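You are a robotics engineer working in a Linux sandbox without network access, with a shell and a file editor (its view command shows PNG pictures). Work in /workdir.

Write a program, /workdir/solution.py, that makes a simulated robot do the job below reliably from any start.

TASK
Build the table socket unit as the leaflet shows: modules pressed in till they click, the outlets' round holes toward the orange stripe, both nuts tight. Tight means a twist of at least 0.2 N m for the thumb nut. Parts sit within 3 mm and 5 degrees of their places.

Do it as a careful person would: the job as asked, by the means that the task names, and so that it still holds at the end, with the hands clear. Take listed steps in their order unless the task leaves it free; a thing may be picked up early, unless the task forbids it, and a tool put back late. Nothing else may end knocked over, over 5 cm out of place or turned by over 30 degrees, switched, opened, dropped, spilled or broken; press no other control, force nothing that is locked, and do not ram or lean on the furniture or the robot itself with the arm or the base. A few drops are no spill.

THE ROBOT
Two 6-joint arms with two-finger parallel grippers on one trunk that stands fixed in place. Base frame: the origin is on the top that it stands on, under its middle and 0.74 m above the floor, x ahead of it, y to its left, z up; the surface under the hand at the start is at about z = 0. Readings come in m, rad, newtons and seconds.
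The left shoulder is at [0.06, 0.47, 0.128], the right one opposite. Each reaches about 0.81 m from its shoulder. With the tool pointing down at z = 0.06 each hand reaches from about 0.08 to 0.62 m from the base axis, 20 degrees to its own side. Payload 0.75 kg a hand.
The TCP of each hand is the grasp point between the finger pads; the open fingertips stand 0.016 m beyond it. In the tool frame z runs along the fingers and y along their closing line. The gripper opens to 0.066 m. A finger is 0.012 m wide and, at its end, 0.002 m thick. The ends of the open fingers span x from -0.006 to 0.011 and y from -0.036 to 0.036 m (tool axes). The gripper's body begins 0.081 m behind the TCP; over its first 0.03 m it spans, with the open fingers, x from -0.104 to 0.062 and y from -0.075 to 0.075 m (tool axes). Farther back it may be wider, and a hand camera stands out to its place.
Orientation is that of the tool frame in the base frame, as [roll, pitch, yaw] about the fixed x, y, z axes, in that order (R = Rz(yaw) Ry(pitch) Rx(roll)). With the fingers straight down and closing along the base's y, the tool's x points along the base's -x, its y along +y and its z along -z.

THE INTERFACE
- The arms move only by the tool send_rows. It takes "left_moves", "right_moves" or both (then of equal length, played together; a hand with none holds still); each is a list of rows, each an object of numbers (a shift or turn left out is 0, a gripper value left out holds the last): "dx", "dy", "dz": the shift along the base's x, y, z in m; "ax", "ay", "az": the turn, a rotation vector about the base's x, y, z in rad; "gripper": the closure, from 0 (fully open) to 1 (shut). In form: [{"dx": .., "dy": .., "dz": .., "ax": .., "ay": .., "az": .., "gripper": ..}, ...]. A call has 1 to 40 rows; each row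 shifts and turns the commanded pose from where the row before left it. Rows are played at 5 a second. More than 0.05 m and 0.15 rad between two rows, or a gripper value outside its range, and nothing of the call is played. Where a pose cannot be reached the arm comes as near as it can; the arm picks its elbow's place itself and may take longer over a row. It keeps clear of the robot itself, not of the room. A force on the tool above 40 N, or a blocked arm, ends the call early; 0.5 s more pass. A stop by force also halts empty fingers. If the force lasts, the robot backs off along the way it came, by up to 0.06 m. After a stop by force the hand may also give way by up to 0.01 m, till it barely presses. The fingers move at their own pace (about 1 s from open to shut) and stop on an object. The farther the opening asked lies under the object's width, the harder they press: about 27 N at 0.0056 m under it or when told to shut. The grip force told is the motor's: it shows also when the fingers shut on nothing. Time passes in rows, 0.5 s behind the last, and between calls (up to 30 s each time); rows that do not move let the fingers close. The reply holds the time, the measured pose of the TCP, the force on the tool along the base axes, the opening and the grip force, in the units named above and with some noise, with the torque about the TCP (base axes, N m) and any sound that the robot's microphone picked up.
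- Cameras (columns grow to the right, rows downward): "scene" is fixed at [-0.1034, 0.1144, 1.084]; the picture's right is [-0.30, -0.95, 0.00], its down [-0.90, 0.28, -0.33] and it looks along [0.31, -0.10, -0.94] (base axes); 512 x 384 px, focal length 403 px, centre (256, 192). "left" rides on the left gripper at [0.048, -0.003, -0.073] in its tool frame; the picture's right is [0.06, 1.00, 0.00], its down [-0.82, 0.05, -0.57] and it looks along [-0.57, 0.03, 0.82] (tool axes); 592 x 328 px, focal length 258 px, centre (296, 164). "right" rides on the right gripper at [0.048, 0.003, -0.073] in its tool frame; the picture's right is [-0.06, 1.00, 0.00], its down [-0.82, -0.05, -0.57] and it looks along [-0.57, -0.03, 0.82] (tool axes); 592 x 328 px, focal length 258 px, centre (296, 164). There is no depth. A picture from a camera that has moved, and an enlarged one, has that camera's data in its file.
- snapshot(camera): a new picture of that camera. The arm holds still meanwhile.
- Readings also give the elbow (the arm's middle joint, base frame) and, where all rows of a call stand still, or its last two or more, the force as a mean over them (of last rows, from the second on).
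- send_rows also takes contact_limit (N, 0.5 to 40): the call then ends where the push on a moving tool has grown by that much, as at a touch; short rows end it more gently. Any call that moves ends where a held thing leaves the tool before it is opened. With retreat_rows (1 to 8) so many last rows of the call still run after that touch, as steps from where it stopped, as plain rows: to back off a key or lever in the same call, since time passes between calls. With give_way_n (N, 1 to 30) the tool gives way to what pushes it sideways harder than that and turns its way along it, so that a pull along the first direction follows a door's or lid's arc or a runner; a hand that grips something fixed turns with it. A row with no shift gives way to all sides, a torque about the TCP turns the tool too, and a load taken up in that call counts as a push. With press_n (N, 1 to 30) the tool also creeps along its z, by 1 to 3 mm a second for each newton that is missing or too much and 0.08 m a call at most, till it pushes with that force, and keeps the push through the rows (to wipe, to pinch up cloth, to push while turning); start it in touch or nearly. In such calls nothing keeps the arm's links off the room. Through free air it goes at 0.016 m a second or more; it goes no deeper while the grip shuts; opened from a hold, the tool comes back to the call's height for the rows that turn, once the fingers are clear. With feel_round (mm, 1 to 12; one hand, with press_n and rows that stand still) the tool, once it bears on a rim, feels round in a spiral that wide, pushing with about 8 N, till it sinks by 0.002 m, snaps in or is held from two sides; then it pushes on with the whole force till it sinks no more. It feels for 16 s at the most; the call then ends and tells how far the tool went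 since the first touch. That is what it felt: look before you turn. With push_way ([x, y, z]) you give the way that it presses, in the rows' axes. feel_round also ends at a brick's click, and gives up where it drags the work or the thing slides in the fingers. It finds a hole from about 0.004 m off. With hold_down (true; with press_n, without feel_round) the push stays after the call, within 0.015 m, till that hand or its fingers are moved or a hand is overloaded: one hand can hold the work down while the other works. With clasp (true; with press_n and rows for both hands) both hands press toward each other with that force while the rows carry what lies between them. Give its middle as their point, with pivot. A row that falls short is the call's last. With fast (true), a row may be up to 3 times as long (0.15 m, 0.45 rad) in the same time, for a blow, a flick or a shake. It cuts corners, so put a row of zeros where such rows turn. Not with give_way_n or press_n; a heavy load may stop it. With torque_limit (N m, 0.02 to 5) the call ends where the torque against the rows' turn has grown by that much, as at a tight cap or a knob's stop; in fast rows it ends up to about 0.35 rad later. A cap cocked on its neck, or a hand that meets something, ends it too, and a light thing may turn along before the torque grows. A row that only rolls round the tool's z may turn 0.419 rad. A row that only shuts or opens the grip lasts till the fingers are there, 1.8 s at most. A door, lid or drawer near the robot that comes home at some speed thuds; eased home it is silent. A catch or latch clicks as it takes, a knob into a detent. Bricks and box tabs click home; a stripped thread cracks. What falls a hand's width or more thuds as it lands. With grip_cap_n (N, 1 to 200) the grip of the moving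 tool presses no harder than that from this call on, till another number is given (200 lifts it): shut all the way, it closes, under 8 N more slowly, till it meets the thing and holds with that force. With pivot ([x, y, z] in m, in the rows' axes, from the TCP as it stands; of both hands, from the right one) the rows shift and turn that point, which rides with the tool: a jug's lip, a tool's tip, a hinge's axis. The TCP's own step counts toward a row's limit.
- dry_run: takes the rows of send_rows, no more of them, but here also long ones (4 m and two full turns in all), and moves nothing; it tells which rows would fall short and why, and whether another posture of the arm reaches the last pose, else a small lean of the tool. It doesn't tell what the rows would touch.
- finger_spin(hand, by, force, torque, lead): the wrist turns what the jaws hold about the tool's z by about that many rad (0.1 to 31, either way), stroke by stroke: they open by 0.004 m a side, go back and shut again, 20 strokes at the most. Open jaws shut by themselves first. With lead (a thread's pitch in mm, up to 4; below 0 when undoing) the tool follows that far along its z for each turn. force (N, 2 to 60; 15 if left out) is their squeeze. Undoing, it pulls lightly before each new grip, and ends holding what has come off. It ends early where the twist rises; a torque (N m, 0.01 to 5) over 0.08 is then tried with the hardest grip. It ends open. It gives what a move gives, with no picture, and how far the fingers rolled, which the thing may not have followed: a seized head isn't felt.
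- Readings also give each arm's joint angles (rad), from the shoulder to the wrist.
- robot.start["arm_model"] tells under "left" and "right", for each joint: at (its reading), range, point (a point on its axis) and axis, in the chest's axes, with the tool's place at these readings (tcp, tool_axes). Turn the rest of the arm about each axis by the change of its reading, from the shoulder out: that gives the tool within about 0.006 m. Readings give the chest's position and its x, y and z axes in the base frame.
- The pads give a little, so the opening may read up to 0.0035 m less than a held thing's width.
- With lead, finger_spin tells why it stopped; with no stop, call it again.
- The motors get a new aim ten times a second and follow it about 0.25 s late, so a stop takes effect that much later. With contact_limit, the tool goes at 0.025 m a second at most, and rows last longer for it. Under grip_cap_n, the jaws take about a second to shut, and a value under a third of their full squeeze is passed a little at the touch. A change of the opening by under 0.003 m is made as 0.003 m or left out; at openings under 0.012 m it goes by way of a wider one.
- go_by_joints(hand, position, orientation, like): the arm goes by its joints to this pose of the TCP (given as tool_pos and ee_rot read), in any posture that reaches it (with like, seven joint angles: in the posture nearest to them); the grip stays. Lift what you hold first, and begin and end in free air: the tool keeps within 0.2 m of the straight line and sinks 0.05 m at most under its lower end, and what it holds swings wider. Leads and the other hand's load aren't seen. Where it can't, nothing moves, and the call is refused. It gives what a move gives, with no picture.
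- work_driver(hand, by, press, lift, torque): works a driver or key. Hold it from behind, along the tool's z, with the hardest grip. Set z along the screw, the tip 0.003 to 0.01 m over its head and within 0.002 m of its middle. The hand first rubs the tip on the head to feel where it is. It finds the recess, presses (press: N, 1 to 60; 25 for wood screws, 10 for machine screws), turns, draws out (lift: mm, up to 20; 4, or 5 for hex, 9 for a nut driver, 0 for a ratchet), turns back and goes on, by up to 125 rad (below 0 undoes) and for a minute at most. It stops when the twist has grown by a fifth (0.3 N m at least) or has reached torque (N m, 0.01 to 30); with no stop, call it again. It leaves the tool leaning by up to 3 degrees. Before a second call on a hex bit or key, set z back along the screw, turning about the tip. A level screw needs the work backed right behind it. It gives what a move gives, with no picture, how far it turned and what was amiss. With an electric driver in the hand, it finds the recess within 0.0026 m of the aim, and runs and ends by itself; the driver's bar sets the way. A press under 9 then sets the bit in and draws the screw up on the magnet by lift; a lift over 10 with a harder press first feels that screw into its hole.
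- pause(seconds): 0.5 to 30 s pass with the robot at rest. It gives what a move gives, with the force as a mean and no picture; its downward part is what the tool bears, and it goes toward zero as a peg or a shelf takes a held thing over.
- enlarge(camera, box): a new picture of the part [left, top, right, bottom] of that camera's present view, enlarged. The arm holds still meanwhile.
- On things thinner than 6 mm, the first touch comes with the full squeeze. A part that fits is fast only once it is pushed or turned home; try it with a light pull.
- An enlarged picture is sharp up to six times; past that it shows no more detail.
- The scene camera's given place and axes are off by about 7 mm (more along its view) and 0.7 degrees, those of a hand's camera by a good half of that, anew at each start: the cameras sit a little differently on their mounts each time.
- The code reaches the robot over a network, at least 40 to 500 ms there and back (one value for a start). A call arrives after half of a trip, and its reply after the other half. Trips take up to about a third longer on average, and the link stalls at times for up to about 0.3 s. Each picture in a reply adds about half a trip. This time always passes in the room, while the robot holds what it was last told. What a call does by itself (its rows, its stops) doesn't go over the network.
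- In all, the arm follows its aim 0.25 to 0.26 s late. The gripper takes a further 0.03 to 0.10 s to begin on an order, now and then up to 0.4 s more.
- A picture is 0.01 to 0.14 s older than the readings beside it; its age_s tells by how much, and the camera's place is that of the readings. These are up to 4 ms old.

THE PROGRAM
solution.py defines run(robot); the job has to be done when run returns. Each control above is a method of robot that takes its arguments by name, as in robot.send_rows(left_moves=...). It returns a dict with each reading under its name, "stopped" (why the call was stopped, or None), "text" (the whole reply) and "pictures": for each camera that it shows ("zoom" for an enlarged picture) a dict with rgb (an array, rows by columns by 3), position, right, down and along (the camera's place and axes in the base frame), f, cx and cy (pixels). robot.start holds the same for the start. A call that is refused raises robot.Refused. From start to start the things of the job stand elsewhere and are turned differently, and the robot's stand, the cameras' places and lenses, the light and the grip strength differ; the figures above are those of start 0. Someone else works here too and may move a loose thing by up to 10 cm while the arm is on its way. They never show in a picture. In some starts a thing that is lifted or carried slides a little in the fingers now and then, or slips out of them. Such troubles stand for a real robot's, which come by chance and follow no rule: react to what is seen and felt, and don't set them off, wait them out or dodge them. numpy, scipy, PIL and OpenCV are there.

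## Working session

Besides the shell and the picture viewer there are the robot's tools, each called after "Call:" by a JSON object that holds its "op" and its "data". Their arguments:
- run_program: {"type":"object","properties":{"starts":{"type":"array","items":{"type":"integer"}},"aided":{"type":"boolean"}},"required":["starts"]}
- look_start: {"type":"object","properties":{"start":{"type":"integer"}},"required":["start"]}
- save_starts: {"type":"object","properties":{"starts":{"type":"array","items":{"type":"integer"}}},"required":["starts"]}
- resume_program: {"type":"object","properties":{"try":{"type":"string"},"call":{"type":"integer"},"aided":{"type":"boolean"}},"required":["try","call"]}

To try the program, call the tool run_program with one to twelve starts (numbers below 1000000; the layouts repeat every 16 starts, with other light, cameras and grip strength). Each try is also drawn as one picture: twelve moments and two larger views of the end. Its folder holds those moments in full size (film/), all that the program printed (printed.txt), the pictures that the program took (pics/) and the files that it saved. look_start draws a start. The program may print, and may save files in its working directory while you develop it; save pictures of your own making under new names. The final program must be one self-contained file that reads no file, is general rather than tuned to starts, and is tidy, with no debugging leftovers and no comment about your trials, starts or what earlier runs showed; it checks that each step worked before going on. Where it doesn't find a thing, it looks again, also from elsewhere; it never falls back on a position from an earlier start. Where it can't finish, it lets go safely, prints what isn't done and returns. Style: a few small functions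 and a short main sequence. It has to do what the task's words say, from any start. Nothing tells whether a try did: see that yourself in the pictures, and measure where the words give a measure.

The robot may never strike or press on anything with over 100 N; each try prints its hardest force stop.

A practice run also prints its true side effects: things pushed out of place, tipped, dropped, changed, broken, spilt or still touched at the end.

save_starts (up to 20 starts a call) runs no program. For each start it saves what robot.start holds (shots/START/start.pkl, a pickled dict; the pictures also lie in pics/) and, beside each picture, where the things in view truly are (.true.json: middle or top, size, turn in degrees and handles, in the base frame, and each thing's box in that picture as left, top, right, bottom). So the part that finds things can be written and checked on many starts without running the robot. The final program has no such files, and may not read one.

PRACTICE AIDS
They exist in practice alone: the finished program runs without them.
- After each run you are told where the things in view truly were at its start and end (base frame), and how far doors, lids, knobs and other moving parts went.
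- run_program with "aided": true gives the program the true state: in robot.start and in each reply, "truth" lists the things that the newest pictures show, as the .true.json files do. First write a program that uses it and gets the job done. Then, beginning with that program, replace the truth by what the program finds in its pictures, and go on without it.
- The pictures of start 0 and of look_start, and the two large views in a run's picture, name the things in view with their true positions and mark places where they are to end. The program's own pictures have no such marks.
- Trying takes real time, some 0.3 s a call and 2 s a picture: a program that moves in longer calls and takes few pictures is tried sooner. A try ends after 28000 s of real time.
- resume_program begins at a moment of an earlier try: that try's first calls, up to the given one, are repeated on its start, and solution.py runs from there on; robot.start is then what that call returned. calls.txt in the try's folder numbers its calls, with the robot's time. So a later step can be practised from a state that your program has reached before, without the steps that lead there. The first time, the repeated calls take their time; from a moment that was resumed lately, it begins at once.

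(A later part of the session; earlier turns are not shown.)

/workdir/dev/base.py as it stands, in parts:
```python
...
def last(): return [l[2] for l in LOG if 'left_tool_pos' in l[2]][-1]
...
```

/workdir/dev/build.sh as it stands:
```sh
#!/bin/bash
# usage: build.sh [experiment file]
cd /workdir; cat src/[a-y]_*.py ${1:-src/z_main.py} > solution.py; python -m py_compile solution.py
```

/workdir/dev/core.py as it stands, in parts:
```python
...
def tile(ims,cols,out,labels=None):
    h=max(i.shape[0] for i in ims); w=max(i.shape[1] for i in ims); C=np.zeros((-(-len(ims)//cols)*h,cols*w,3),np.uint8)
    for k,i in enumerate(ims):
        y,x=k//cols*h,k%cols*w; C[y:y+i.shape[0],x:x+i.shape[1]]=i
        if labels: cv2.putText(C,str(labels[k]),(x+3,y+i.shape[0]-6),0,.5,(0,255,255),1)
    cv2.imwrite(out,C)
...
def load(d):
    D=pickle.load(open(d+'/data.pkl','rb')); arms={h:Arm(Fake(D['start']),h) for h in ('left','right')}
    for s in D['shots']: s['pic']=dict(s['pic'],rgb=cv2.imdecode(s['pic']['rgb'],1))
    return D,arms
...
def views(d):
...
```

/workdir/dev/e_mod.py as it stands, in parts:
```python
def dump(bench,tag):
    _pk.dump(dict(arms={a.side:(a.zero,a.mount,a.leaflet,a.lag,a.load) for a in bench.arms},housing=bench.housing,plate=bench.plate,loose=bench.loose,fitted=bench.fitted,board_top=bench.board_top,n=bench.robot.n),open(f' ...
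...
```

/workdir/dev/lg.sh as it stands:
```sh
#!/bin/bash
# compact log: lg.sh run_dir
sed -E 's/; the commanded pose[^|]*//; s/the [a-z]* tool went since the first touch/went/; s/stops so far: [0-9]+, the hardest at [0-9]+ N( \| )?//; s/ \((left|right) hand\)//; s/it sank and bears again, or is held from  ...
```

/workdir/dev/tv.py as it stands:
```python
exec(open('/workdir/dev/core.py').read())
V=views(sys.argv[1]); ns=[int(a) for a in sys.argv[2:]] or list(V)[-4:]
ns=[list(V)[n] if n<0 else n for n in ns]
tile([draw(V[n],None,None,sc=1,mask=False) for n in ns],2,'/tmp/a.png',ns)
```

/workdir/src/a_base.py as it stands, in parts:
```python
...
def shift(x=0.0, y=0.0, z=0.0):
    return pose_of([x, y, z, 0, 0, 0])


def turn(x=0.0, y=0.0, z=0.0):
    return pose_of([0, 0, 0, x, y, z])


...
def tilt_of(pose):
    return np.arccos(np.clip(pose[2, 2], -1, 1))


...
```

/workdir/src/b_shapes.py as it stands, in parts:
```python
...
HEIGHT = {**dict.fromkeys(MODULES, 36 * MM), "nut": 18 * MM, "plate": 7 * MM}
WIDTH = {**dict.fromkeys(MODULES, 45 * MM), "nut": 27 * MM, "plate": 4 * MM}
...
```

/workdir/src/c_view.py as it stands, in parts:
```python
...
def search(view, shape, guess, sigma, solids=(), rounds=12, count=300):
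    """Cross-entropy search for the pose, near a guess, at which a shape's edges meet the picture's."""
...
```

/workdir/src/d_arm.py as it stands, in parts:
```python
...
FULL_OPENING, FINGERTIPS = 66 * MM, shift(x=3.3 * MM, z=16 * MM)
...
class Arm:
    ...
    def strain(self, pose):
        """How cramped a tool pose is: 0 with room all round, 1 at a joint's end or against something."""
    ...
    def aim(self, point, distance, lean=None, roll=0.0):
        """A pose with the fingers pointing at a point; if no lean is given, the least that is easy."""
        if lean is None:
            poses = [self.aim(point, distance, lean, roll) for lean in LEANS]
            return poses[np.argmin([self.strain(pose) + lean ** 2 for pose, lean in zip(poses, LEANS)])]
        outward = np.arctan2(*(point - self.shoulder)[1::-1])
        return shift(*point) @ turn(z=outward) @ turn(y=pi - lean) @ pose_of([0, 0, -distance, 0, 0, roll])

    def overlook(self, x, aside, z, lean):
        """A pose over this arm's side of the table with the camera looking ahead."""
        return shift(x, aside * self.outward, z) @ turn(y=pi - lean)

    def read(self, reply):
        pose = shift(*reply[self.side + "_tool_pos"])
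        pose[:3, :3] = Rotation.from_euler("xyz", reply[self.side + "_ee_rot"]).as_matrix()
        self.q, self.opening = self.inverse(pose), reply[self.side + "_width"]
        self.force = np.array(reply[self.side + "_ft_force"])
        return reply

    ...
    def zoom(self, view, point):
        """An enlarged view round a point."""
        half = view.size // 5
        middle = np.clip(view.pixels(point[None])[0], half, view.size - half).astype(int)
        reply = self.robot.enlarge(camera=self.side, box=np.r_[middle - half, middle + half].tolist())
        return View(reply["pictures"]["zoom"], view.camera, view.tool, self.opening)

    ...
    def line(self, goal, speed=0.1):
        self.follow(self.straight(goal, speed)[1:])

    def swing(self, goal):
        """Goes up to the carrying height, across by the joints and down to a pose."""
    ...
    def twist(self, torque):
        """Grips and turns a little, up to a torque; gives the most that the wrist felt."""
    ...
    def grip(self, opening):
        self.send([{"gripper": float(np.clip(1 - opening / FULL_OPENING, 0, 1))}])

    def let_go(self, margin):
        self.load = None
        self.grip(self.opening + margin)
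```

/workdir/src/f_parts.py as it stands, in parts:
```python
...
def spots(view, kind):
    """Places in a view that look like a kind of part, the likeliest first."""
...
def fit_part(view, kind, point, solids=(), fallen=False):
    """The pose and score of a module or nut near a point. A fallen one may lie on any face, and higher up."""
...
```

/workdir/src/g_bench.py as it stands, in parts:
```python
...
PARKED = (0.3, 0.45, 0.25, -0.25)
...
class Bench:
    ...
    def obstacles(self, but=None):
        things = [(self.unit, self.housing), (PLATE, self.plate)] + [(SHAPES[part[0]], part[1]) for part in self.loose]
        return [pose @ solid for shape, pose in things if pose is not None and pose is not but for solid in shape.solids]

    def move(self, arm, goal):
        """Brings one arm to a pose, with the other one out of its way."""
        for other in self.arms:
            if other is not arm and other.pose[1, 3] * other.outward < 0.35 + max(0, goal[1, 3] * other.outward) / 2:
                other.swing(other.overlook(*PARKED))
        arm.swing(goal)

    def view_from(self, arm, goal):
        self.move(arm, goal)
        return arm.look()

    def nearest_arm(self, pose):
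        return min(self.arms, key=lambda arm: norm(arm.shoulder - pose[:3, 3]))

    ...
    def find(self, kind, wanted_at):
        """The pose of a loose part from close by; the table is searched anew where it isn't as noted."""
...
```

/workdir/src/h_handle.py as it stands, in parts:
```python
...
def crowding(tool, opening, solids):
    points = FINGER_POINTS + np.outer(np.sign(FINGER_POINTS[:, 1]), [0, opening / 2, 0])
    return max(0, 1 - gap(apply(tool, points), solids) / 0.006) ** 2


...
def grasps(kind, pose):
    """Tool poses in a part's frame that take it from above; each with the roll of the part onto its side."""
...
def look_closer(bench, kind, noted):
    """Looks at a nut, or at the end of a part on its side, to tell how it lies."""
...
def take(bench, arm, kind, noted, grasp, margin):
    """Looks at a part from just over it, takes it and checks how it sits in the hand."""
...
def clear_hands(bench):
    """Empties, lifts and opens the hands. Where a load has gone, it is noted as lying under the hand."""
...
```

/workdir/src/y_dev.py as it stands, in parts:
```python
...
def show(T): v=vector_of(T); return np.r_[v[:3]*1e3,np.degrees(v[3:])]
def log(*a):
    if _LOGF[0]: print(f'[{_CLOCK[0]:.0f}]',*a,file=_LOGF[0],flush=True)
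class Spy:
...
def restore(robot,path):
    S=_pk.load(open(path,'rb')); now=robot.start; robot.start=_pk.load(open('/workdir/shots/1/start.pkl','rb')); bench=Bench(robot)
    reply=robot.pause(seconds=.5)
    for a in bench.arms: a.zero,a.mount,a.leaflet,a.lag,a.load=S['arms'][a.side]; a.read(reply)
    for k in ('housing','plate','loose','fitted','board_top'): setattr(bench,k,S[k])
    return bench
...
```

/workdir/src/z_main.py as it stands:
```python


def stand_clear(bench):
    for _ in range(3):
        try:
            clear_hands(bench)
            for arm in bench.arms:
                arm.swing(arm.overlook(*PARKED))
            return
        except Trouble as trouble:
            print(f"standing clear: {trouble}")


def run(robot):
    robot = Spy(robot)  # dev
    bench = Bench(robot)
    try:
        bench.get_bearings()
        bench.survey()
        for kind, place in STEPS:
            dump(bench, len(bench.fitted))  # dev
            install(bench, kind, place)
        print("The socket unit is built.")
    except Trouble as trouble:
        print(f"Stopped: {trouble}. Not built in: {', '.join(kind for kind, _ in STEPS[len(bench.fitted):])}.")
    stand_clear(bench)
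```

```bash
cd /workdir && bash dev/lg.sh runs/023_start6 | awk '/===== nut 0/{c++} c>=1' | cut -c1-150 | grep -v -e stripe -e held -e plan -e pregrasp -e rest -e 'set down' -e '] right' -e '] left' | head -100
```

```text
[552] ===== nut 0
[560] closer [382.47 266.04 23.44 -0.49 -1.45 -2.17] [382.51 266. 24.22 -1.13 0.27 178. ] 0.75
[582] H [-0.3 -0.71 0.01 -0.01 0.05 -0.21] 0.76
[582] at [-0.38 2.12 45.68 0.3 2.76 1.23]
[585] H [-0.22 -0.05 -0.18 0.17 0.09 -0.02] 0.77
[585] at [-0.31 -0.08 24.09 0.2 -0.12 -1.38]
[606] # 328 send_rows went: [0.0028, 0.001, -0.001]
[607] # 329 send_rows row 2: TOUCH
[607] H [-0.75 1.12 -0.02 -1.75 -0.31 -0.06] 0.73
[607] at [ 0.36 -0.02 6.84 1.33 -3.21 -0.78]
[678] # 331 finger_spin fingers rolled: 17.977 | strokes: 7
[682] H [-0.2 -1.18 0.03 1.82 0.41 0.02] 0.6
[682] seat [0.33 0.28 4.73 0.05 1.58 2.65] 0.8
[767] # 339 finger_spin fingers rolled: 15.882 | strokes: 6
[778] twist [ 0. 0. -0.01 0.04 0.06 0.04 -0.03 0.01]
[782] H [ 0.24 -0.65 -0.58 -0.24 0.3 -0.04] 0.51
[782] seat [ 0.02 0.17 1.75 -0.25 0.7 -2.24] 0.8
[833] # 356 finger_spin fingers rolled: 5.358 | strokes: 5 | stopped: the twist at the wrist rose to the torque asked for
[844] twist [0.15 0.21 0.18 0.15 0.17 0.15 0.15 0.11]
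[848] H [ 0.32 -0.64 0.54 -0.03 -0.31 0.1 ] 0.71
[848] seat [-0.19 -0.1 0.27 -0.98 -1.15 -6.21] 0.68
[879] # 373 finger_spin fingers rolled: 0.716 | strokes: 2 | stopped: the twist at the wrist rose to the torque asked for
[884] twist [0.13 0.24 0.27]
[888] H [ 1.2 1.37 0.27 0.26 -0.03 -0.56] 0.73
[888] seat [ 0.12 -0.01 0.44 -0.13 -1.35 -9.64] 0.7
[888] ===== nut 0
[899] closer [ 245.99 -279.34 21.79 2.04 -1.81 -31.71] [ 245.93 -279.44 23.48 -0.44 -1.31 149.23] 0.68
[924] H [ 1.52 1.68 -1.82 -1.56 -2.36 -1.6 ] 0.47
[936] H [ 2.1 -2.08 3.46 -2.96 1.2 1.26] 0.39
[948] H [ 1.82 -1.54 3.65 -2.73 1.39 1.11] 0.39
[970] closer [ 249.82 -299.68 22.37 2.46 0.04 -89.41] [ 249.94 -299.53 23.22 0.47 -1.24 91.11] 0.72
[991] H [ 1.58 -1.25 3.19 -2.25 1.17 1.15] 0.42
[1003] H [ 1.71 -0.78 4.16 -3.53 -0.28 -0.12] 0.36
[1015] H [ 1.66 -1.59 3.98 -2.79 1.51 1.16] 0.36
[1037] closer [ 250.95 -299.18 22.12 2.53 2.83 -179.82] [ 250.97 -299.11 23.26 0.96 -0.74 0.57] 0.69
[1054] H [ 1.3 -0.93 2.83 -2.39 1.09 0.89] 0.44
[1066] H [ 1.94 -1.07 2.33 -1.96 0.85 1.07] 0.45
[1079] H [ 1.27 -1.59 3.38 -2.29 1.59 1.07] 0.42
[1100] closer [ 249.12 -299.92 22.49 0.47 -3.21 89.75] [ 249.44 -299.37 5.36 -126.71 -127.42 -1.88] 0.65
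[1127] closer [ 251.48 -300. 22.34 2.62 0.15 -90.95] [ 251.75 -299.53 5.33 -125.84 127.27 0.7 ] 0.55
[1153] closer [ 253.13 -300.55 22.3 2.29 -0.18 -90.33] [ 253.26 -300.48 23.43 0.31 -1.28 90.21] 0.71
[1174] H [ 1.24 1.93 -1.47 -2.21 -2.43 -1.42] 0.42
[1186] H [ 1.57 1.48 -0.97 -3.36 -3.51 -1.66] 0.4
[1198] H [ 1.62 -1.24 4.2 -2.35 1.85 1.25] 0.36
[1216] TROUBLE the nut does not go in
[1216] ===== nut 1
[1222] closer [ 250.01 -300.7 22. 3.02 1.69 -149.47] [ 250.07 -300.67 23.18 0.89 -0.95 30.96] 0.72
[1245] H [ 1.04 0.07 -0.18 -1.59 -0.31 0.13] 0.51
[1245] at [-0.85 0.59 47.57 1.39 -2.18 -0.13]
[1248] H [-0.72 -0.32 0.12 -0.56 0.35 0.01] 0.53
[1248] at [ 0.52 -1.73 22.9 0.52 0.5 -0.5 ]
[1270] # 562 send_rows went: [-0.0027, -0.0002, -0.0021]
[1270] # 563 send_rows row 2: TOUCH
[1270] H [ 1.42 -0.41 0.27 2.98 -0.31 -0.88] 0.44
[1274] H [ 5.75 -5.83 0.01 2.27 -0.09 -0.85] 0.47
[1292] H [ 0.6 0.21 -2.08 -0.06 1.13 0.33] 0.5
[1292] at [ 0.21 0.24 55.62 -1.54 -3.55 -0.28]
[1295] H [-0.44 -0.08 -0.17 -0.91 0.17 -0.17] 0.5
[1295] at [ 0.81 -0.61 25.61 1.35 1.12 -0.63]
[1317] # 576 send_rows went: [-0.0001, 0.0002, -0.0019]
[1318] # 577 send_rows row 1: TOUCH
[1318] H [ 0.51 -0.12 0.31 0.5 -0.33 0.07] 0.42
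[1336] closer [ 295.32 -239.93 22.59 0.69 -2.28 61.25] [ 295.44 -239.84 23.45 1.07 0.62 -118.1 ] 0.73
[1350] H [ 6.39 -3.21 1.19 0.1 0.1 -0.74] 0.59
[1350] at [-6.35 5.66 49.36 0.21 -0.1 0.51]
[1354] H [ 0.36 -0.55 -0.22 0.71 -0.12 0.14] 0.63
[1354] at [-0.36 1.33 22.82 -0.59 0.48 0.61]
[1375] # 604 send_rows went: [0.0001, -0.0001, -0.0008]
[1376] # 605 send_rows row 2: TOUCH
[1376] H [ 0.01 -0.03 0.25 0.08 -0.05 0.01] 0.59
[1376] at [ 0.22 -0.28 7.97 1.37 1.96 0.94]
[1436] # 607 finger_spin fingers rolled: 14.661 | strokes: 6
[1440] H [ 1.56 -0.57 -0.28 -0.07 -0.42 0.41] 0.44
[1445] TROUBLE the housing was not where it had been
[1445] ===== nut 2
[1453] closer [ 151.44 -192.25 71.51 5.36 -10.07 55.07] [ 151.54 -190.74 71.68 6.46 -2.17 -124.91] 0.69
[1474] H [ 8.25 -3.19 23.03 2.87 -9.94 2.78] 0.56
[1478] ===== nut 3
[1497] closer [ 188.37 -120.27 73.89 -11.34 -0.1 146.55] [ 188. -120.89 74.87 1.09 -6.81 -32.98] 0.71
[1521] H [-1.35 -4.42 -6.14 1.79 -9.6 4.32] 0.3
[1525] ===== nut 4
[1543] closer [ 158.64 -148. 77.47 -2.3 14.05 82.12] [ 158.43 -150.8 72.25 4.55 -5.6 -91.62] 0.69
[1562] H [ 8.15 -23. 23.37 0.6 -9.75 11.54] 0.67
[1566] ===== nut 5
[1582] closer [ 164.77 -159.51 71.52 -5.67 -5.33 52.02] [ 164.58 -160.19 71.79 6.39 -4.24 -127.37] 0.73
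[1602] H [ 4.44 -17.87 19.26 5.99 -8.42 8.23] 0.35
[1608] ===== nut 6
[1626] closer [ 176.49 -145.83 71.81 -3.77 -4.28 36.07] [ 175.98 -146.14 72.75 5.28 -3.13 -143.85] 0.73
[1644] H [-15.76 -18.7 -3.38 7.92 -0.14 7.7 ] 0.21
[1648] ===== nut 7
[1665] closer [ 168.47 -151.19 77.45 -21.55 -3.49 80.96] [ 170.18 -153.55 73.51 2.47 -4.45 -95.93] 0.69
[1682] H [ 3.69 -3.92 -13.88 -8.84 -0.59 -0.54] 0.17
```

```bash
cd /workdir && grep -c "left the tool" runs/023_*/log.txt; grep -A14 -E "^## 39[2-7] " runs/023_start8/replies.txt | grep -E "^##|left_(tool_pos|width|gripper_force|wrist|ft|joint)|stop|finger" | cut -c1-160; grep -E "^## " runs/023_start5/replies.txt | sed -n '436,446p;686,690p' | cut -c1-80
```

```text
runs/023_start4/log.txt:0
runs/023_start5/log.txt:0
runs/023_start6/log.txt:12
runs/023_start8/log.txt:8
## 392 finger_spin {'hand': 'left', 'by': 14.177675053455513, 'lead': 1.25, 'torque': 0.28}
left_tool_pos: [0.2663, 0.1463, 0.0771]
left_ft_force: [0.8, -0.3, 0.1]
left_wrist_torque: [-0.06, -0.08, 0.03]
left_width: 0.0661
left_gripper_force: 0.0
left_joint angles: [0.988, 0.19, 0.0, 1.847, 0.033, 1.1, -2.611]
## 393 send_rows {'left_moves': 1}
left_tool_pos: [0.265, 0.1459, 0.077]
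left_ft_force: [1.1, -1.3, -0.4]
left_wrist_torque: [-0.09, -0.02, 0.09]
left_width: 0.0198
left_gripper_force: 33.4
left_joint angles: [0.993, 0.19, 0.0, 1.848, 0.03, 1.103, -2.597]
## 394 send_rows {'left_moves': 3}
left_tool_pos: [0.2651, 0.1458, 0.077]
left_ft_force: [-0.2, -0.6, 0.1]
left_wrist_torque: [-0.06, -0.11, 0.1]
left_width: 0.0194
left_gripper_force: 33.1
left_joint angles: [0.991, 0.19, 0.0, 1.847, 0.033, 1.103, -2.611]
## 395 send_rows {'left_moves': 3}
left_tool_pos: [0.2652, 0.1456, 0.077]
left_ft_force: [-0.3, -2.9, -0.1]
left_wrist_torque: [-0.01, -0.01, 0.19]
left_width: 0.0194
left_gripper_force: 33.3
left_joint angles: [0.993, 0.19, 0.0, 1.847, 0.033, 1.103, -2.625]
## 396 send_rows {'left_moves': 3}
left_tool_pos: [0.2652, 0.1451, 0.0771]
left_ft_force: [0.7, -3.7, -0.1]
left_wrist_torque: [0.02, -0.02, 0.18]
left_width: 0.019
left_gripper_force: 32.9
left_joint angles: [0.993, 0.19, 0.0, 1.845, 0.033, 1.101, -2.646]
## 397 send_rows {'left_moves': 3}
left_tool_pos: [0.2673, 0.1433, 0.0784]
left_ft_force: [-0.3, -0.4, -0.1]
left_wrist_torque: [0.1, 0.02, 0.0]
left_width: 0.0
left_gripper_force: 26.1
left_joint angles: [0.99, 0.19, 0.0, 1.84, 0.035, 1.096, -2.684]
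## 436 snapshot {'camera': 'right'}
## 437 enlarge {'camera': 'right', 'box': [174, 22, 410, 152]}
## 438 send_rows {'right_moves': 16}
## 439 snapshot {'camera': 'right'}
## 440 send_rows {'right_moves': 1}
## 441 send_rows {'right_moves': 3}
## 442 send_rows {'right_moves': 4}
## 443 send_rows {'right_moves': 1}
## 444 send_rows {'right_moves': 3}
## 445 snapshot {'camera': 'right'}
## 446 send_rows {'right_moves': 19}
## 686 finger_spin {'hand': 'right', 'by': 31.0, 'lead': 1.25, 'torque': 0.28}
## 687 send_rows {'right_moves': 1}
## 688 send_rows {'right_moves': 5}
## 689 send_rows {'right_moves': 1}
## 690 snapshot {'camera': 'right'}
```

```bash
cd /workdir && python - <<'E'
import re
def tab(d,a,b,side):
    t=open(d+'/replies.txt').read().split('## ')[1:]
    for c in t:
        n=int(c.split()[0])
        if a<=n<=b and 'snapshot' not in c[:20]:
            g=lambda k:(re.search(side+'_'+k+r': (.*)',c) or [0,''])[1]
            print(c.split('\n')[0][:60].ljust(62),g('tool_pos'),g('ee_rot'),g('width'),g('joint angles')[-8:])
tab('runs/023_start8',364,393,'left')
E
python dev/tv.py runs/023_start8 366 371 388 400; sed -n '/^## 392/,/^## 393/p' runs/023_start8/replies.txt | grep -vE "^(right|chest|left)"
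```

```text
364 send_rows {'left_moves': 2, 'press_n': 6, 'push_way': [0   [0.2612, 0.1505, 0.0843] [-3.133, 0.042, 1.625] 0.0258  -0.538]
365 send_rows {'left_moves': 8, 'contact_limit': 0.5}          [0.2612, 0.1504, 0.0843] [-3.133, 0.042, 1.627] 0.0258  -0.536]
367 finger_spin {'hand': 'left', 'by': 31.0, 'lead': 1.25, '   [0.2626, 0.149, 0.0852] [3.101, -0.004, -0.419] 0.0661  -2.587]
368 send_rows {'left_moves': 1}                                [0.2626, 0.1489, 0.0852] [3.101, -0.004, -0.419] 0.0661  -2.587]
369 send_rows {'left_moves': 5}                                [0.2624, 0.1486, 0.1135] [3.107, 0.005, -0.426] 0.0661  -2.588]
370 send_rows {'left_moves': 1}                                [0.2625, 0.1487, 0.114] [3.105, 0.003, -0.426] 0.0661  -2.588]
372 send_rows {'left_moves': 1}                                [0.2624, 0.1479, 0.115] [3.104, 0.003, -0.435] 0.035  -2.597]
373 send_rows {'left_moves': 2}                                [0.2608, 0.1504, 0.1029] [3.117, 0.021, -0.463] 0.035  -2.623]
374 send_rows {'left_moves': 4}                                [0.2607, 0.1488, 0.0806] [3.122, 0.025, -0.478] 0.035  -2.639]
375 finger_spin {'hand': 'left', 'by': 28.97724030684794, 'l   [0.2616, 0.1477, 0.0763] [3.126, 0.032, -0.431] 0.041  -2.592]
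376 send_rows {'left_moves': 1}                                [0.2621, 0.1481, 0.0763] [3.128, 0.032, -0.431] 0.0258  -2.592]
377 send_rows {'left_moves': 3}                                [0.2621, 0.1481, 0.0763] [3.128, 0.029, -0.442] 0.0258  -2.602]
378 send_rows {'left_moves': 3}                                [0.2621, 0.148, 0.0763] [3.124, 0.032, -0.468] 0.0258  -2.632]
379 send_rows {'left_moves': 3}                                [0.2621, 0.148, 0.0763] [3.124, 0.031, -0.483] 0.0258  -2.646]
380 send_rows {'left_moves': 3}                                [0.2621, 0.148, 0.0763] [3.123, 0.031, -0.503] 0.0258  -2.667]
381 send_rows {'left_moves': 3}                                [0.2621, 0.148, 0.0763] [3.122, 0.03, -0.525] 0.0258 , -2.69]
382 send_rows {'left_moves': 3}                                [0.2621, 0.1479, 0.0763] [3.123, 0.03, -0.545] 0.0258  -2.707]
383 send_rows {'left_moves': 3}                                [0.2621, 0.1479, 0.0763] [3.122, 0.031, -0.56] 0.0258  -2.724]
384 send_rows {'left_moves': 3}                                [0.2621, 0.1479, 0.0763] [3.122, 0.031, -0.58] 0.0258  -2.744]
385 send_rows {'left_moves': 1}                                [0.2617, 0.1475, 0.0763] [3.12, 0.031, -0.587] 0.0338  -2.749]
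386 send_rows {'left_moves': 5}                                [0.2616, 0.1477, 0.1056] [3.124, 0.042, -0.597] 0.0338  -2.756]
387 send_rows {'left_moves': 1}                                [0.262, 0.1476, 0.1061] [3.124, 0.04, -0.599] 0.0657  -2.756]
389 send_rows {'left_moves': 1}                                [0.262, 0.1472, 0.1069] [3.122, 0.039, -0.599] 0.035  -2.758]
390 send_rows {'left_moves': 3}                                [0.2614, 0.1496, 0.0992] [3.126, 0.009, -0.473] 0.035  -2.623]
391 send_rows {'left_moves': 4}                                [0.2611, 0.1492, 0.0798] [3.119, 0.005, -0.469] 0.035  -2.623]
392 finger_spin {'hand': 'left', 'by': 14.177675053455513, '   [0.2663, 0.1463, 0.0771] [3.114, 0.012, -0.442] 0.0661  -2.611]
393 send_rows {'left_moves': 1}                                [0.265, 0.1459, 0.077] [3.117, 0.012, -0.435] 0.0198  -2.597]
## 392 finger_spin {'hand': 'left', 'by': 14.177675053455513, 'lead': 1.25, 'torque': 0.28}
clock: 933.5
fingers rolled: 12.566
strokes: 5
## 393 send_rows {'left_moves': 1}Traceback (most recent call last):
  File "/workdir/dev/tv.py", line 4, in <module>
    tile([draw(V[n],None,None,sc=1,mask=False) for n in ns],2,'/tmp/a.png',ns)
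               ~^^^
KeyError: 400
```

```bash
cd /workdir && cat > dev/calls.py <<'E'
import re,sys
def tab(d,a=0,b=10**9,only=None):
    t=open(d+'/replies.txt').read().split('## ')[1:]
    for k,c in enumerate(t):
        n=int(c.split()[0])
        if a<=n<=b and 'snapshot' not in c[:20] and 'enlarge' not in c[:20] and (only is None or only in c[:30] or (k+1<len(t) and only in t[k+1][:30])):
            side='left' if 'left' in c.split('\n')[0] else 'right'
            g=lambda k:(re.search(side+'_'+k+r': (.*)',c) or [0,''])[1]
            print(re.sub(r"[{}' ]|_moves|send_rows",'',c.split('\n')[0])[:34].ljust(34),re.search('clock: (.*)',c)[1],g('tool_pos'),g('ee_rot'),g('width'),g('ft_force'),g('joint angles')[-7:],' '.join(re.findall(r'(?:rolled|strokes|stopped): (.{1,24})',c)))
if __name__=='__main__':
    a=sys.argv
    tab(a[1],only=a[2]) if len(a)==3 else tab(a[1],int(a[2]),int(a[3]))
E
for s in 5 6 8; do python dev/calls.py runs/023_start$s finger_spin; echo; done; python dev/tv.py runs/023_start8 366 371 388 401
```

```text
398finger_spinhand:left,by:31.0,le 819.2 [0.2621, 0.1428, 0.0781] [-3.107, -0.018, -0.487] 0.0412 [-0.9, 0.9, -1.9] -2.571] 17.802 7
405left:4                          828.0 [0.2608, 0.1406, 0.0822] [-3.102, -0.026, -0.539] 0.035 [0.7, -0.2, 1.5] -2.611] 
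406finger_spinhand:left,by:30.0740 891.1 [0.2604, 0.1424, 0.0753] [-3.098, -0.015, -0.501] 0.0405 [0.4, -1.3, 0.0] -2.574] 15.708 6
422left:4                          912.3 [0.259, 0.1417, 0.081] [-3.105, -0.028, -0.532] 0.035 [0.2, -1.0, 2.6] -2.602] 
423finger_spinhand:left,by:15.8394 948.6 [0.2597, 0.1419, 0.0795] [-3.116, -0.037, 0.15] 0.0414 [0.1, -0.4, 0.5] -1.923] 5.585 4 the twist at the wrist r
686finger_spinhand:right,by:31.0,l 1842.1 [0.2633, -0.1, 0.0798] [3.073, -0.01, 1.606] 0.0407 [-0.4, -1.2, -0.6]  2.655] 18.85 7
699right:4                         1870.8 [0.2649, -0.1004, 0.0807] [-3.089, -0.012, -2.103] 0.0347 [0.1, 1.3, 2.3] , 0.07] 
700finger_spinhand:right,by:31.0,l 1935.5 [0.2622, -0.1026, 0.0722] [3.114, 0.054, 1.609] 0.0407 [0.2, 1.6, -0.3]  2.644] 18.326 7
722right:4                         1976.5 [0.262, -0.1016, 0.0762] [-3.089, -0.009, -2.108] 0.035 [0.2, 0.0, 1.5]  0.082] 
723finger_spinhand:right,by:15.522 1989.8 [0.2624, -0.1018, 0.0756] [-3.093, 0.017, -2.625] 0.0409 [-0.2, -0.4, -0.1]  0.595] 0.367 2 the twist at the wrist r

331finger_spinhand:left,by:31.0,le 678.5 [0.2004, 0.051, 0.0786] [-3.124, -0.124, -0.806] 0.0616 [-0.8, 1.8, 0.0]  -2.63] 17.977 7
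338left:4                          687.5 [0.1975, 0.0525, 0.085] [-3.119, -0.121, -0.625] 0.0347 [0.7, -0.4, 1.5] -2.428] 
339finger_spinhand:left,by:31.0,le 767.2 [0.1947, 0.0556, 0.0786] [-3.095, -0.112, -0.768] 0.0658 [0.1, -1.4, -0.7] -2.559] 15.882 6
355left:4                          787.5 [0.1978, 0.0513, 0.0825] [-3.065, -0.093, -1.153] 0.035 [-0.1, -0.4, 1.4] -2.958] 
356finger_spinhand:left,by:17.7716 833.1 [0.1953, 0.051, 0.0802] [3.042, -0.052, 0.824] 0.0412 [0.1, 1.6, -1.2] -0.974] 5.358 5 the twist at the wrist r
372left:4                          852.9 [0.1982, 0.0526, 0.0802] [3.023, -0.018, 0.949] 0.0347 [0.8, -1.2, 1.6]  -0.86] 
373finger_spinhand:left,by:10.3607 879.0 [0.1978, 0.0478, 0.0791] [3.049, -0.035, 0.894] 0.0661 [0.5, 1.4, 0.2] -0.922] 0.716 2 the twist at the wrist r
607finger_spinhand:right,by:31.0,l 1436.5 [0.1527, -0.1824, 0.0739] [3.039, 0.005, 1.941] 0.0613 [-0.8, -1.9, -1.3]  2.574] 14.661 6

367finger_spinhand:left,by:31.0,le 772.7 [0.2626, 0.149, 0.0852] [3.101, -0.004, -0.419] 0.0661 [-1.2, 1.2, -0.2] -2.587] 11.519 5
374left:4                          781.4 [0.2607, 0.1488, 0.0806] [3.122, 0.025, -0.478] 0.035 [0.5, 0.4, 1.1] -2.639] 
375finger_spinhand:left,by:28.9772 843.6 [0.2616, 0.1477, 0.0763] [3.126, 0.032, -0.431] 0.041 [0.8, -0.2, 0.8] -2.592] 15.708 6
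391left:4                          864.4 [0.2611, 0.1492, 0.0798] [3.119, 0.005, -0.469] 0.035 [1.1, -0.5, 1.2] -2.623] 
392finger_spinhand:left,by:14.1776 933.5 [0.2663, 0.1463, 0.0771] [3.114, 0.012, -0.442] 0.0661 [0.8, -0.3, 0.1] -2.611] 12.566 5
Traceback (most recent call last):
  File "/workdir/dev/tv.py", line 4, in <module>
    tile([draw(V[n],None,None,sc=1,mask=False) for n in ns],2,'/tmp/a.png',ns)
               ~^^^
KeyError: 401
```

```bash
cd /workdir && python - <<'E'
import re
for d,a,b,side in (('runs/023_start6',356,366,'left'),('runs/023_start6',373,378,'left'),('runs/023_start5',423,428,'left'),('runs/023_start5',723,727,'right')):
    t=open(d+'/replies.txt').read().split('## ')[1:]
    for c in t:
        n=int(c.split()[0])
        if a<=n<=b:
            g=lambda k:(re.search(side+'_'+k+r': (.*)',c) or [0,''])[1]
            print(n,g('tool_pos'),g('width'),g('gripper_force'),g('wrist_torque'),g('ft_force'),g('joint angles')[-8:])
    print()
E
python - <<'E'
exec(open('/workdir/dev/core.py').read())
V=views('/workdir/runs/023_start5'); print([n for n in V if 380<n<470 or n>675])
E
```

```text
356 [0.1953, 0.051, 0.0802] 0.0412 0.1 [-0.08, -0.01, 0.02] [0.1, 1.6, -1.2]  -0.974]
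357 [0.1954, 0.0506, 0.0804] 0.026 26.6 [-0.08, 0.0, -0.03] [-0.4, 0.9, -0.2]  -0.974]
358 [0.1955, 0.0506, 0.0803] 0.026 27.0 [0.2, 0.0, 0.16] [0.4, 0.3, 0.6]  -0.976]
359 [0.1958, 0.0506, 0.0803] 0.026 27.5 [-0.02, -0.11, 0.21] [0.8, -1.3, 1.3] , -0.99]
360 [0.1956, 0.0505, 0.0802] 0.026 27.3 [0.03, -0.08, 0.18] [-0.5, -2.2, 3.0]  -1.016]
361 [0.1955, 0.0505, 0.0802] 0.026 26.8 [0.03, -0.09, 0.15] [0.1, -0.5, 0.4]  -1.035]
362 [0.1955, 0.0505, 0.0802] 0.026 27.1 [-0.03, -0.13, 0.16] [0.0, -0.7, 0.0]  -1.059]
363 [0.1954, 0.0505, 0.0802] 0.026 27.3 [0.08, -0.07, 0.15] [0.8, -1.6, 2.8]  -1.079]
364 [0.1953, 0.0502, 0.08] 0.0258 27.9 [0.02, -0.14, 0.15] [-0.6, -0.1, -0.3]  -1.108]
365 [0.1952, 0.0502, 0.08] 0.0258 26.9 [0.09, -0.04, 0.12] [0.3, -3.1, 1.6]  -1.129]
366 [0.1952, 0.0503, 0.08] 0.0339 0.1 [0.02, 0.01, -0.01] [0.9, -1.1, 0.3]  -1.143]

373 [0.1978, 0.0478, 0.0791] 0.0661 0.0 [-0.07, 0.01, -0.01] [0.5, 1.4, 0.2]  -0.922]
374 [0.1979, 0.0479, 0.0791] 0.0258 26.9 [-0.03, -0.09, 0.01] [0.7, 0.7, 0.5]  -0.916]
375 [0.1979, 0.0479, 0.0791] 0.0258 27.7 [0.02, -0.12, 0.13] [-0.6, -1.2, -0.2]  -0.918]
376 [0.1979, 0.0479, 0.0791] 0.026 27.0 [0.0, -0.12, 0.24] [-1.1, 0.0, 0.9]  -0.927]
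377 [0.1979, 0.0479, 0.0791] 0.026 26.7 [0.11, -0.06, 0.27] [-0.7, 0.3, 2.6]  -0.948]
378 [0.1988, 0.048, 0.079] 0.0339 0.0 [-0.04, -0.01, 0.0] [-0.5, 1.1, 0.2]  -0.979]

423 [0.2597, 0.1419, 0.0795] 0.0414 0.2 [-0.01, -0.03, -0.01] [0.1, -0.4, 0.5]  -1.923]
424 [0.2597, 0.1418, 0.0795] 0.0253 32.5 [-0.22, -0.09, -0.02] [0.1, 1.4, 0.3] , -1.92]
425 [0.2597, 0.1419, 0.0795] 0.0253 33.1 [-0.07, -0.12, 0.12] [0.2, 1.2, 1.7]  -1.922]
426 [0.2598, 0.1419, 0.0795] 0.0253 32.6 [0.12, 0.0, 0.2] [-0.5, 0.0, 1.7] , -1.93]
427 [0.2598, 0.1419, 0.0795] 0.0253 32.9 [0.03, 0.06, 0.32] [-0.5, -0.2, 1.3]  -1.943]
428 [0.2605, 0.1422, 0.0794] 0.0334 0.0 [0.08, 0.04, 0.03] [0.6, -0.6, -0.8]  -1.976]

723 [0.2624, -0.1018, 0.0756] 0.0409 0.0 [0.06, -0.02, -0.02] [-0.2, -0.4, -0.1] , 0.595]
724 [0.2621, -0.1017, 0.0756] 0.0253 32.7 [0.18, 0.02, 0.02] [-1.0, -1.4, -0.7] , 0.586]
725 [0.2621, -0.1016, 0.0756] 0.0253 32.7 [0.28, 0.07, 0.16] [-0.5, -1.5, 0.0] , 0.588]
726 [0.2621, -0.1016, 0.0756] 0.0253 32.6 [0.32, 0.0, 0.34] [0.1, -2.7, 0.5] , 0.592]
727 [0.2622, -0.1017, 0.0756] 0.0334 0.1 [0.12, -0.02, 0.01] [-1.0, -1.3, -0.2] 9, 0.63]

[381, 387, 389, 391, 397, 402, 419, 431, 435, 436, 437, 439, 445, 447, 449, 451, 453, 455, 457, 459, 461, 463, 465, 677, 679, 685, 690, 692, 694, 696, 713, 715, 717, 719, 730]
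```

```bash
cd /workdir
cat > dev/e_tumble.py <<'E'

def tumble(bench, kind, pose, spot):
    arm = bench.nearest_arm(pose)
    opts=[(arm.strain(pose@g)+arm.strain(pose@g@shift(z=-.045))+crowding(pose@g,WIDTH[kind]+.014,bench.obstacles(but=pose))-abs(lean),g,lean,roll) for g,lean,roll in grasps(kind,pose) if abs(lean)>.45]
    best=None
    for c,g,lean,roll in sorted(opts,key=lambda o:o[0])[:24]:
        held=inv(g)
        for yaw,l in product(np.arange(0,2*pi,pi/6),radians([36,-36,45,-45])):
            mid=turn(z=yaw)@turn(y=pi+l)@held@shift(z=-HEIGHT[kind]/2)
            tool=shift(*(np.r_[spot,bench.board_top+WIDTH[kind]*.7+.002]-mid[:3,3]))@turn(z=yaw)@turn(y=pi+l)
            k=c+arm.strain(tool)+arm.strain(shift(z=.04)@tool)-4*(tilt_of(mid)-tilt_of(pose))
            if best is None or k<best[0]: best=(k,g,tool,tilt_of(mid))
    k,g,tool,t=best
    log('tumble',kind,k,np.degrees(t))
    take(bench,arm,kind,pose,g,.014)
    bench.move(arm,shift(z=.04)@tool); arm.line(tool,speed=.04); arm.let_go(.015); arm.line(shift(z=.05)@tool); arm.grip(FULL_OPENING)
    point=np.r_[spot,.04]; found=None
    for back,roll in ((.15,0),(.075,0),(.075,1.2*arm.outward)):
        v=bench.view_from(arm,arm.aim(point,back,roll=roll))
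        T=[t for t in bench.robot.last.get('truth',[]) if kind in str(t.get('name',t)) ]
        log('  view',bench.robot.n,T)
        S=[p for p in spots(v,kind) if norm(p-point)<.08]
        log('  spots',S)
        p,s=fit_part(v,kind,S[0] if S else point,(),True); log('  fit',show(p),round(s,2),np.degrees(tilt_of(p)))
        if back<.1: arm.zoom(v,(p@shift(z=-HEIGHT[kind]/2))[:3,3])
        if found is None or s>found[1]: found=p,s
    return found[0]

def run(robot):
    robot=Spy(robot); bench=restore(robot,'/workdir/runs/023_start5/state_0.pkl')
    for kind,at,spot in (('nut',(.486,.286),(.42,.29)),('outlet',(.367,.303),(.30,.29)),('nut',(.377,-.212),(.32,-.25)),('charger',(.429,-.226),(.41,-.27))):
        try:
            pose=bench.find(kind,shift(*at,.04))
            if kind=='nut': pose=shift(*pose[:3,3])
            for _ in range(2):
                pose=tumble(bench,kind,pose,np.array(spot))
                if abs(pose[2,2])<.7: pose=look_closer(bench,kind,pose)
                if pose[2,2]<-.7: break
        except Trouble as t:
            log('TROUBLE',t); clear_hands(bench)
        dump(bench,kind+str(at[1]))
    for arm in bench.arms: arm.swing(arm.overlook(*PARKED))
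    dump(bench,'end')
E
bash dev/build.sh dev/e_tumble.py; python -c "
import pickle;print(pickle.load(open('/workdir/runs/023_start5/state_0.pkl','rb'))['n'])"
```

```text
42
```

Call:
{"op": "resume_program", "data": {"try": "023_start5", "call": 42, "aided": true}}

```text
start 5: the program ran to its end; ended at 481 s after 167 calls; force stops 0; side effects: none; picture: runs/024_start5/film.png
truly, at the start (base frame, m): socket housing middle [0.262, 0.022, 0.038], turned -90.0 degrees; face plate middle [0.423, 0.022, 0.03], turned -90.0 degrees; fuse module middle [0.251, -0.172, 0.027], turned 91.0 degrees; outlet module middle [0.367, 0.303, 0.027], turned 15.0 degrees; outlet module middle [0.382, -0.157, 0.027], turned -167.0 degrees; outlet module middle [0.224, 0.402, 0.025], turned -176.0 degrees; charger module middle [0.429, -0.226, 0.027], turned -175.0 degrees; video module middle [0.184, 0.311, 0.026], turned -26.0 degrees; network module middle [0.349, 0.198, 0.027], turned 176.0 degrees; audio module middle [0.372, -0.359, 0.025], turned -163.0 degrees; thumb nut middle [0.486, 0.286, 0.018], turned -136.0 degrees; thumb nut middle [0.377, -0.212, 0.018], turned -176.0 degrees; socket kit board middle [0.34, 0.022, 0.009], turned -90.0 degrees; socket unit leaflet middle [0.605, -0.02, 0.133], turned -89.0 degrees
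truly, at the end (base frame, m): socket housing middle [0.262, 0.022, 0.038], turned -90.0 degrees; face plate middle [0.423, 0.022, 0.03], turned -90.0 degrees; fuse module middle [0.251, -0.172, 0.027], turned 91.0 degrees; outlet module middle [0.289, 0.289, 0.032], turned 5.0 degrees; outlet module middle [0.383, -0.153, 0.027], turned -169.0 degrees; charger module middle [0.408, -0.262, 0.027], turned 180.0 degrees; video module middle [0.184, 0.311, 0.026], turned -25.0 degrees; network module middle [0.349, 0.198, 0.027], turned 176.0 degrees; audio module middle [0.372, -0.359, 0.025], turned -163.0 degrees; thumb nut middle [0.418, 0.286, 0.018], turned 33.0 degrees; thumb nut middle [0.32, -0.251, 0.018], turned 34.0 degrees
```

```bash
cd /workdir && bash dev/lg.sh runs/024_start5 | cut -c1-140 | grep -v -e pregrasp -e held -e '] *spots'; python - <<'E'
exec(open('/workdir/dev/core.py').read())
V=views('/workdir/runs/024_start5'); print([(n,'z') if 'c' in v.s else n for n,v in V.items()])
E
```

```text
[118] tumble nut -2.4032267529115483 65.0
[148] view 18 [{'name': 'thumb nut', 'centre': [0.419, 0.293, 0.023], 'size': [0.027, 0.027, 0.018], 'yaw': 119.0, 'tilt': 90, 'foot_top_z':
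[148] fit [ 424.64 297.72 22.46 -119.19 -53.7 -116.23] 0.78 96.59201634477843
[153] view 20 [{'name': 'thumb nut', 'centre': [0.419, 0.293, 0.023], 'size': [0.027, 0.027, 0.018], 'yaw': 119.0, 'tilt': 90, 'foot_top_z':
[153] fit [418.42 300.39 41.24 -81.33 46.31 -48.61] 0.59 89.86117024721341
[160] view 23 [{'name': 'thumb nut', 'centre': [0.419, 0.293, 0.023], 'size': [0.027, 0.027, 0.018], 'yaw': 119.0, 'tilt': 90, 'foot_top_z':
[160] fit [ 409.06 289.86 25.57 115.8 28.81 -103.27] 0.56 95.80919160343414
[170] closer [ 424.64 297.72 22.46 -119.19 -53.7 -116.23] [424.03 297.32 22.18 -38.72 88.02 7.48] 0.67
[170] tumble nut -2.9391273672233917 155.00000000000003
[205] view 42 [{'name': 'thumb nut', 'centre': [0.418, 0.286, 0.018], 'size': [0.027, 0.027, 0.018], 'yaw': 33.0, 'tilt': 0, 'foot_top_z': [
[205] fit [414.47 287.02 29.73 -4.2 -4.95 31.76] 0.77 6.407849619768255
[211] view 44 [{'name': 'thumb nut', 'centre': [0.418, 0.286, 0.018], 'size': [0.027, 0.027, 0.018], 'yaw': 33.0, 'tilt': 0, 'foot_top_z': [
[211] fit [415.19 286.32 26.13 1.1 -3.42 -87.58] 0.77 3.251411741517045
[218] view 47 [{'name': 'thumb nut', 'centre': [0.418, 0.286, 0.018], 'size': [0.027, 0.027, 0.018], 'yaw': 33.0, 'tilt': 0, 'foot_top_z': [
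[218] fit [ 415.71 286.57 26.28 -2.82 -4.66 -147.54] 0.79 4.057842410655477
[225] tumble outlet -4.593221818479447 65.0
[251] view 65 [{'name': 'outlet module', 'centre': [0.289, 0.289, 0.032], 'size': [0.045, 0.045, 0.036], 'yaw': 143.0, 'tilt': 90, 'foot_top
[251] fit [269.56 289.95 35.32 2.88 -93.93 1.08] 0.53 93.96790445223158
[255] view 67 [{'name': 'outlet module', 'centre': [0.289, 0.289, 0.032], 'size': [0.045, 0.045, 0.036], 'yaw': 143.0, 'tilt': 90, 'foot_top
[255] fit [342.55 292.31 60.99 -86.44 -97.31 43.49] 0.23 124.05562271761136
[261] view 70 [{'name': 'outlet module', 'centre': [0.289, 0.289, 0.032], 'size': [0.045, 0.045, 0.036], 'yaw': 143.0, 'tilt': 90, 'foot_top
[261] fit [ 277.8 277.51 6.96 116.87 -116.03 2.2 ] 0.67 164.6214874837481
[272] tumble nut -2.647708927900525 65.0
[307] view 89 [{'name': 'thumb nut', 'centre': [0.418, 0.286, 0.018], 'size': [0.027, 0.027, 0.018], 'yaw': 33.0, 'tilt': 0, 'foot_top_z': [
[307] fit [ 321.05 -252.86 27.35 19.09 94.6 15.87] 0.71 96.07506540913488
[312] view 91 [{'name': 'thumb nut', 'centre': [0.418, 0.286, 0.018], 'size': [0.027, 0.027, 0.018], 'yaw': 33.0, 'tilt': 0, 'foot_top_z': [
[312] fit [ 321.36 -252.92 24.71 72.52 75. 63.43] 0.49 96.77792280358588
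[319] view 94 [{'name': 'thumb nut', 'centre': [0.418, 0.286, 0.018], 'size': [0.027, 0.027, 0.018], 'yaw': 33.0, 'tilt': 0, 'foot_top_z': [
[319] fit [ 305.05 -252.88 25.74 -72.2 -73.25 61.28] 0.52 95.96484155384006
[328] closer [ 321.05 -252.86 27.35 19.09 94.6 15.87] [ 304.83 -253.22 24.73 113.68 -13.72 -127.31] 0.38
[328] tumble nut -2.422090268416114 155.00000000000003
[362] view 113 [{'name': 'thumb nut', 'centre': [0.418, 0.286, 0.018], 'size': [0.027, 0.027, 0.018], 'yaw': 33.0, 'tilt': 0, 'foot_top_z': 
[362] fit [ 318.37 -250.13 12.81 40.46 172.89 4.41] 0.86 176.2871931985228
[367] view 115 [{'name': 'thumb nut', 'centre': [0.418, 0.286, 0.018], 'size': [0.027, 0.027, 0.018], 'yaw': 33.0, 'tilt': 0, 'foot_top_z': 
[367] fit [ 318.74 -250.36 9.66 -172.01 -51.63 -2.24] 0.85 178.51837932060437
[374] view 118 [{'name': 'thumb nut', 'centre': [0.418, 0.286, 0.018], 'size': [0.027, 0.027, 0.018], 'yaw': 33.0, 'tilt': 0, 'foot_top_z': 
[374] fit [ 318.27 -250.37 10.52 -151.44 -93.79 -0.07] 0.82 178.13513936889126
[381] tumble charger -4.837286160364883 65.0
[414] view 136 [{'name': 'charger module', 'centre': [0.408, -0.282, 0.032], 'size': [0.045, 0.045, 0.036], 'yaw': -3.0, 'tilt': 90, 'foot_t
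[414] fit [ 410.42 -282.18 11.83 129.44 124.82 7.91] 0.69 174.96528362006805
[418] view 138 [{'name': 'charger module', 'centre': [0.408, -0.282, 0.032], 'size': [0.045, 0.045, 0.036], 'yaw': -3.0, 'tilt': 90, 'foot_t
[418] fit [ 411.98 -258.27 28.17 -4.43 116.11 130.07] 0.67 83.4271154430435
[424] view 141 [{'name': 'charger module', 'centre': [0.408, -0.282, 0.032], 'size': [0.045, 0.045, 0.036], 'yaw': -3.0, 'tilt': 90, 'foot_t
[424] fit [ 405.79 -298.64 34.31 -0.98 -124.09 127.02] 0.85 88.63779875760936
[434] closer [ 405.79 -298.64 34.31 -0.98 -124.09 127.02] [ 404.85 -297.81 36.44 86.44 -0.91 -5.31] 0.66
[434] tumble charger -5.288780920933551 161.99999999999994
[463] view 159 [{'name': 'charger module', 'centre': [0.408, -0.262, 0.027], 'size': [0.045, 0.045, 0.036], 'yaw': 180.0, 'tilt': 180, 'foot
[463] fit [ 414.24 -258.23 11.53 0.07 165.07 1.45] 0.75 165.04678111607242
[467] view 161 [{'name': 'charger module', 'centre': [0.408, -0.262, 0.027], 'size': [0.045, 0.045, 0.036], 'yaw': 180.0, 'tilt': 180, 'foot
[467] fit [ 408.06 -260.71 8.09 -178.55 -0.41 -3.54] 0.81 177.32343879580895
[473] view 164 [{'name': 'charger module', 'centre': [0.408, -0.262, 0.027], 'size': [0.045, 0.045, 0.036], 'yaw': 180.0, 'tilt': 180, 'foot
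[473] fit [ 406.63 -259.96 6.56 0.04 -179.57 -0.2 ] 0.73 179.5534477293968
[3, 5, 11, 18, 20, (21, 'z'), 23, (24, 'z'), 26, (27, 'z'), 29, 35, 42, 44, (45, 'z'), 47, (48, 'z'), 50, 52, 58, 65, 67, (68, 'z'), 70, (71, 'z'), 74, 76, 82, 89, 91, (92, 'z'), 94, (95, 'z'), 97, (98, 'z'), 100, 106, 113, 115, (116, 'z'), 118, (119, 'z'), 121, 123, 129, 136, 138, (139, 'z'), 141, (142, 'z'), 144, 146, 152, 159, 161, (162, 'z'), 164, (165, 'z')]
```

```bash
cd /workdir && python - <<'E'
exec(open('/workdir/dev/core.py').read())
V=views('/workdir/runs/024_start5')
ns=[21,24,27,45,48,92,95,98,116,119,68,71,139,142,162,165]
tile([cv2.resize(V[n].rgb[...,::-1],(380,210),interpolation=cv2.INTER_AREA) for n in ns],4,'/tmp/a.png',ns); print(V[21].rgb.shape)
E
grep -m1 "view 113" runs/024_start5/log.txt | cut -c1-900
```

```text
(328, 592, 3)
[362]   view 113 [{'name': 'thumb nut', 'centre': [0.418, 0.286, 0.018], 'size': [0.027, 0.027, 0.018], 'yaw': 33.0, 'tilt': 0, 'foot_top_z': [0.009, 0.027]}, {'name': 'thumb nut', 'centre': [0.32, -0.251, 0.018], 'size': [0.027, 0.027, 0.018], 'yaw': 34.0, 'tilt': 180, 'foot_top_z': [0.009, 0.027]}]
```

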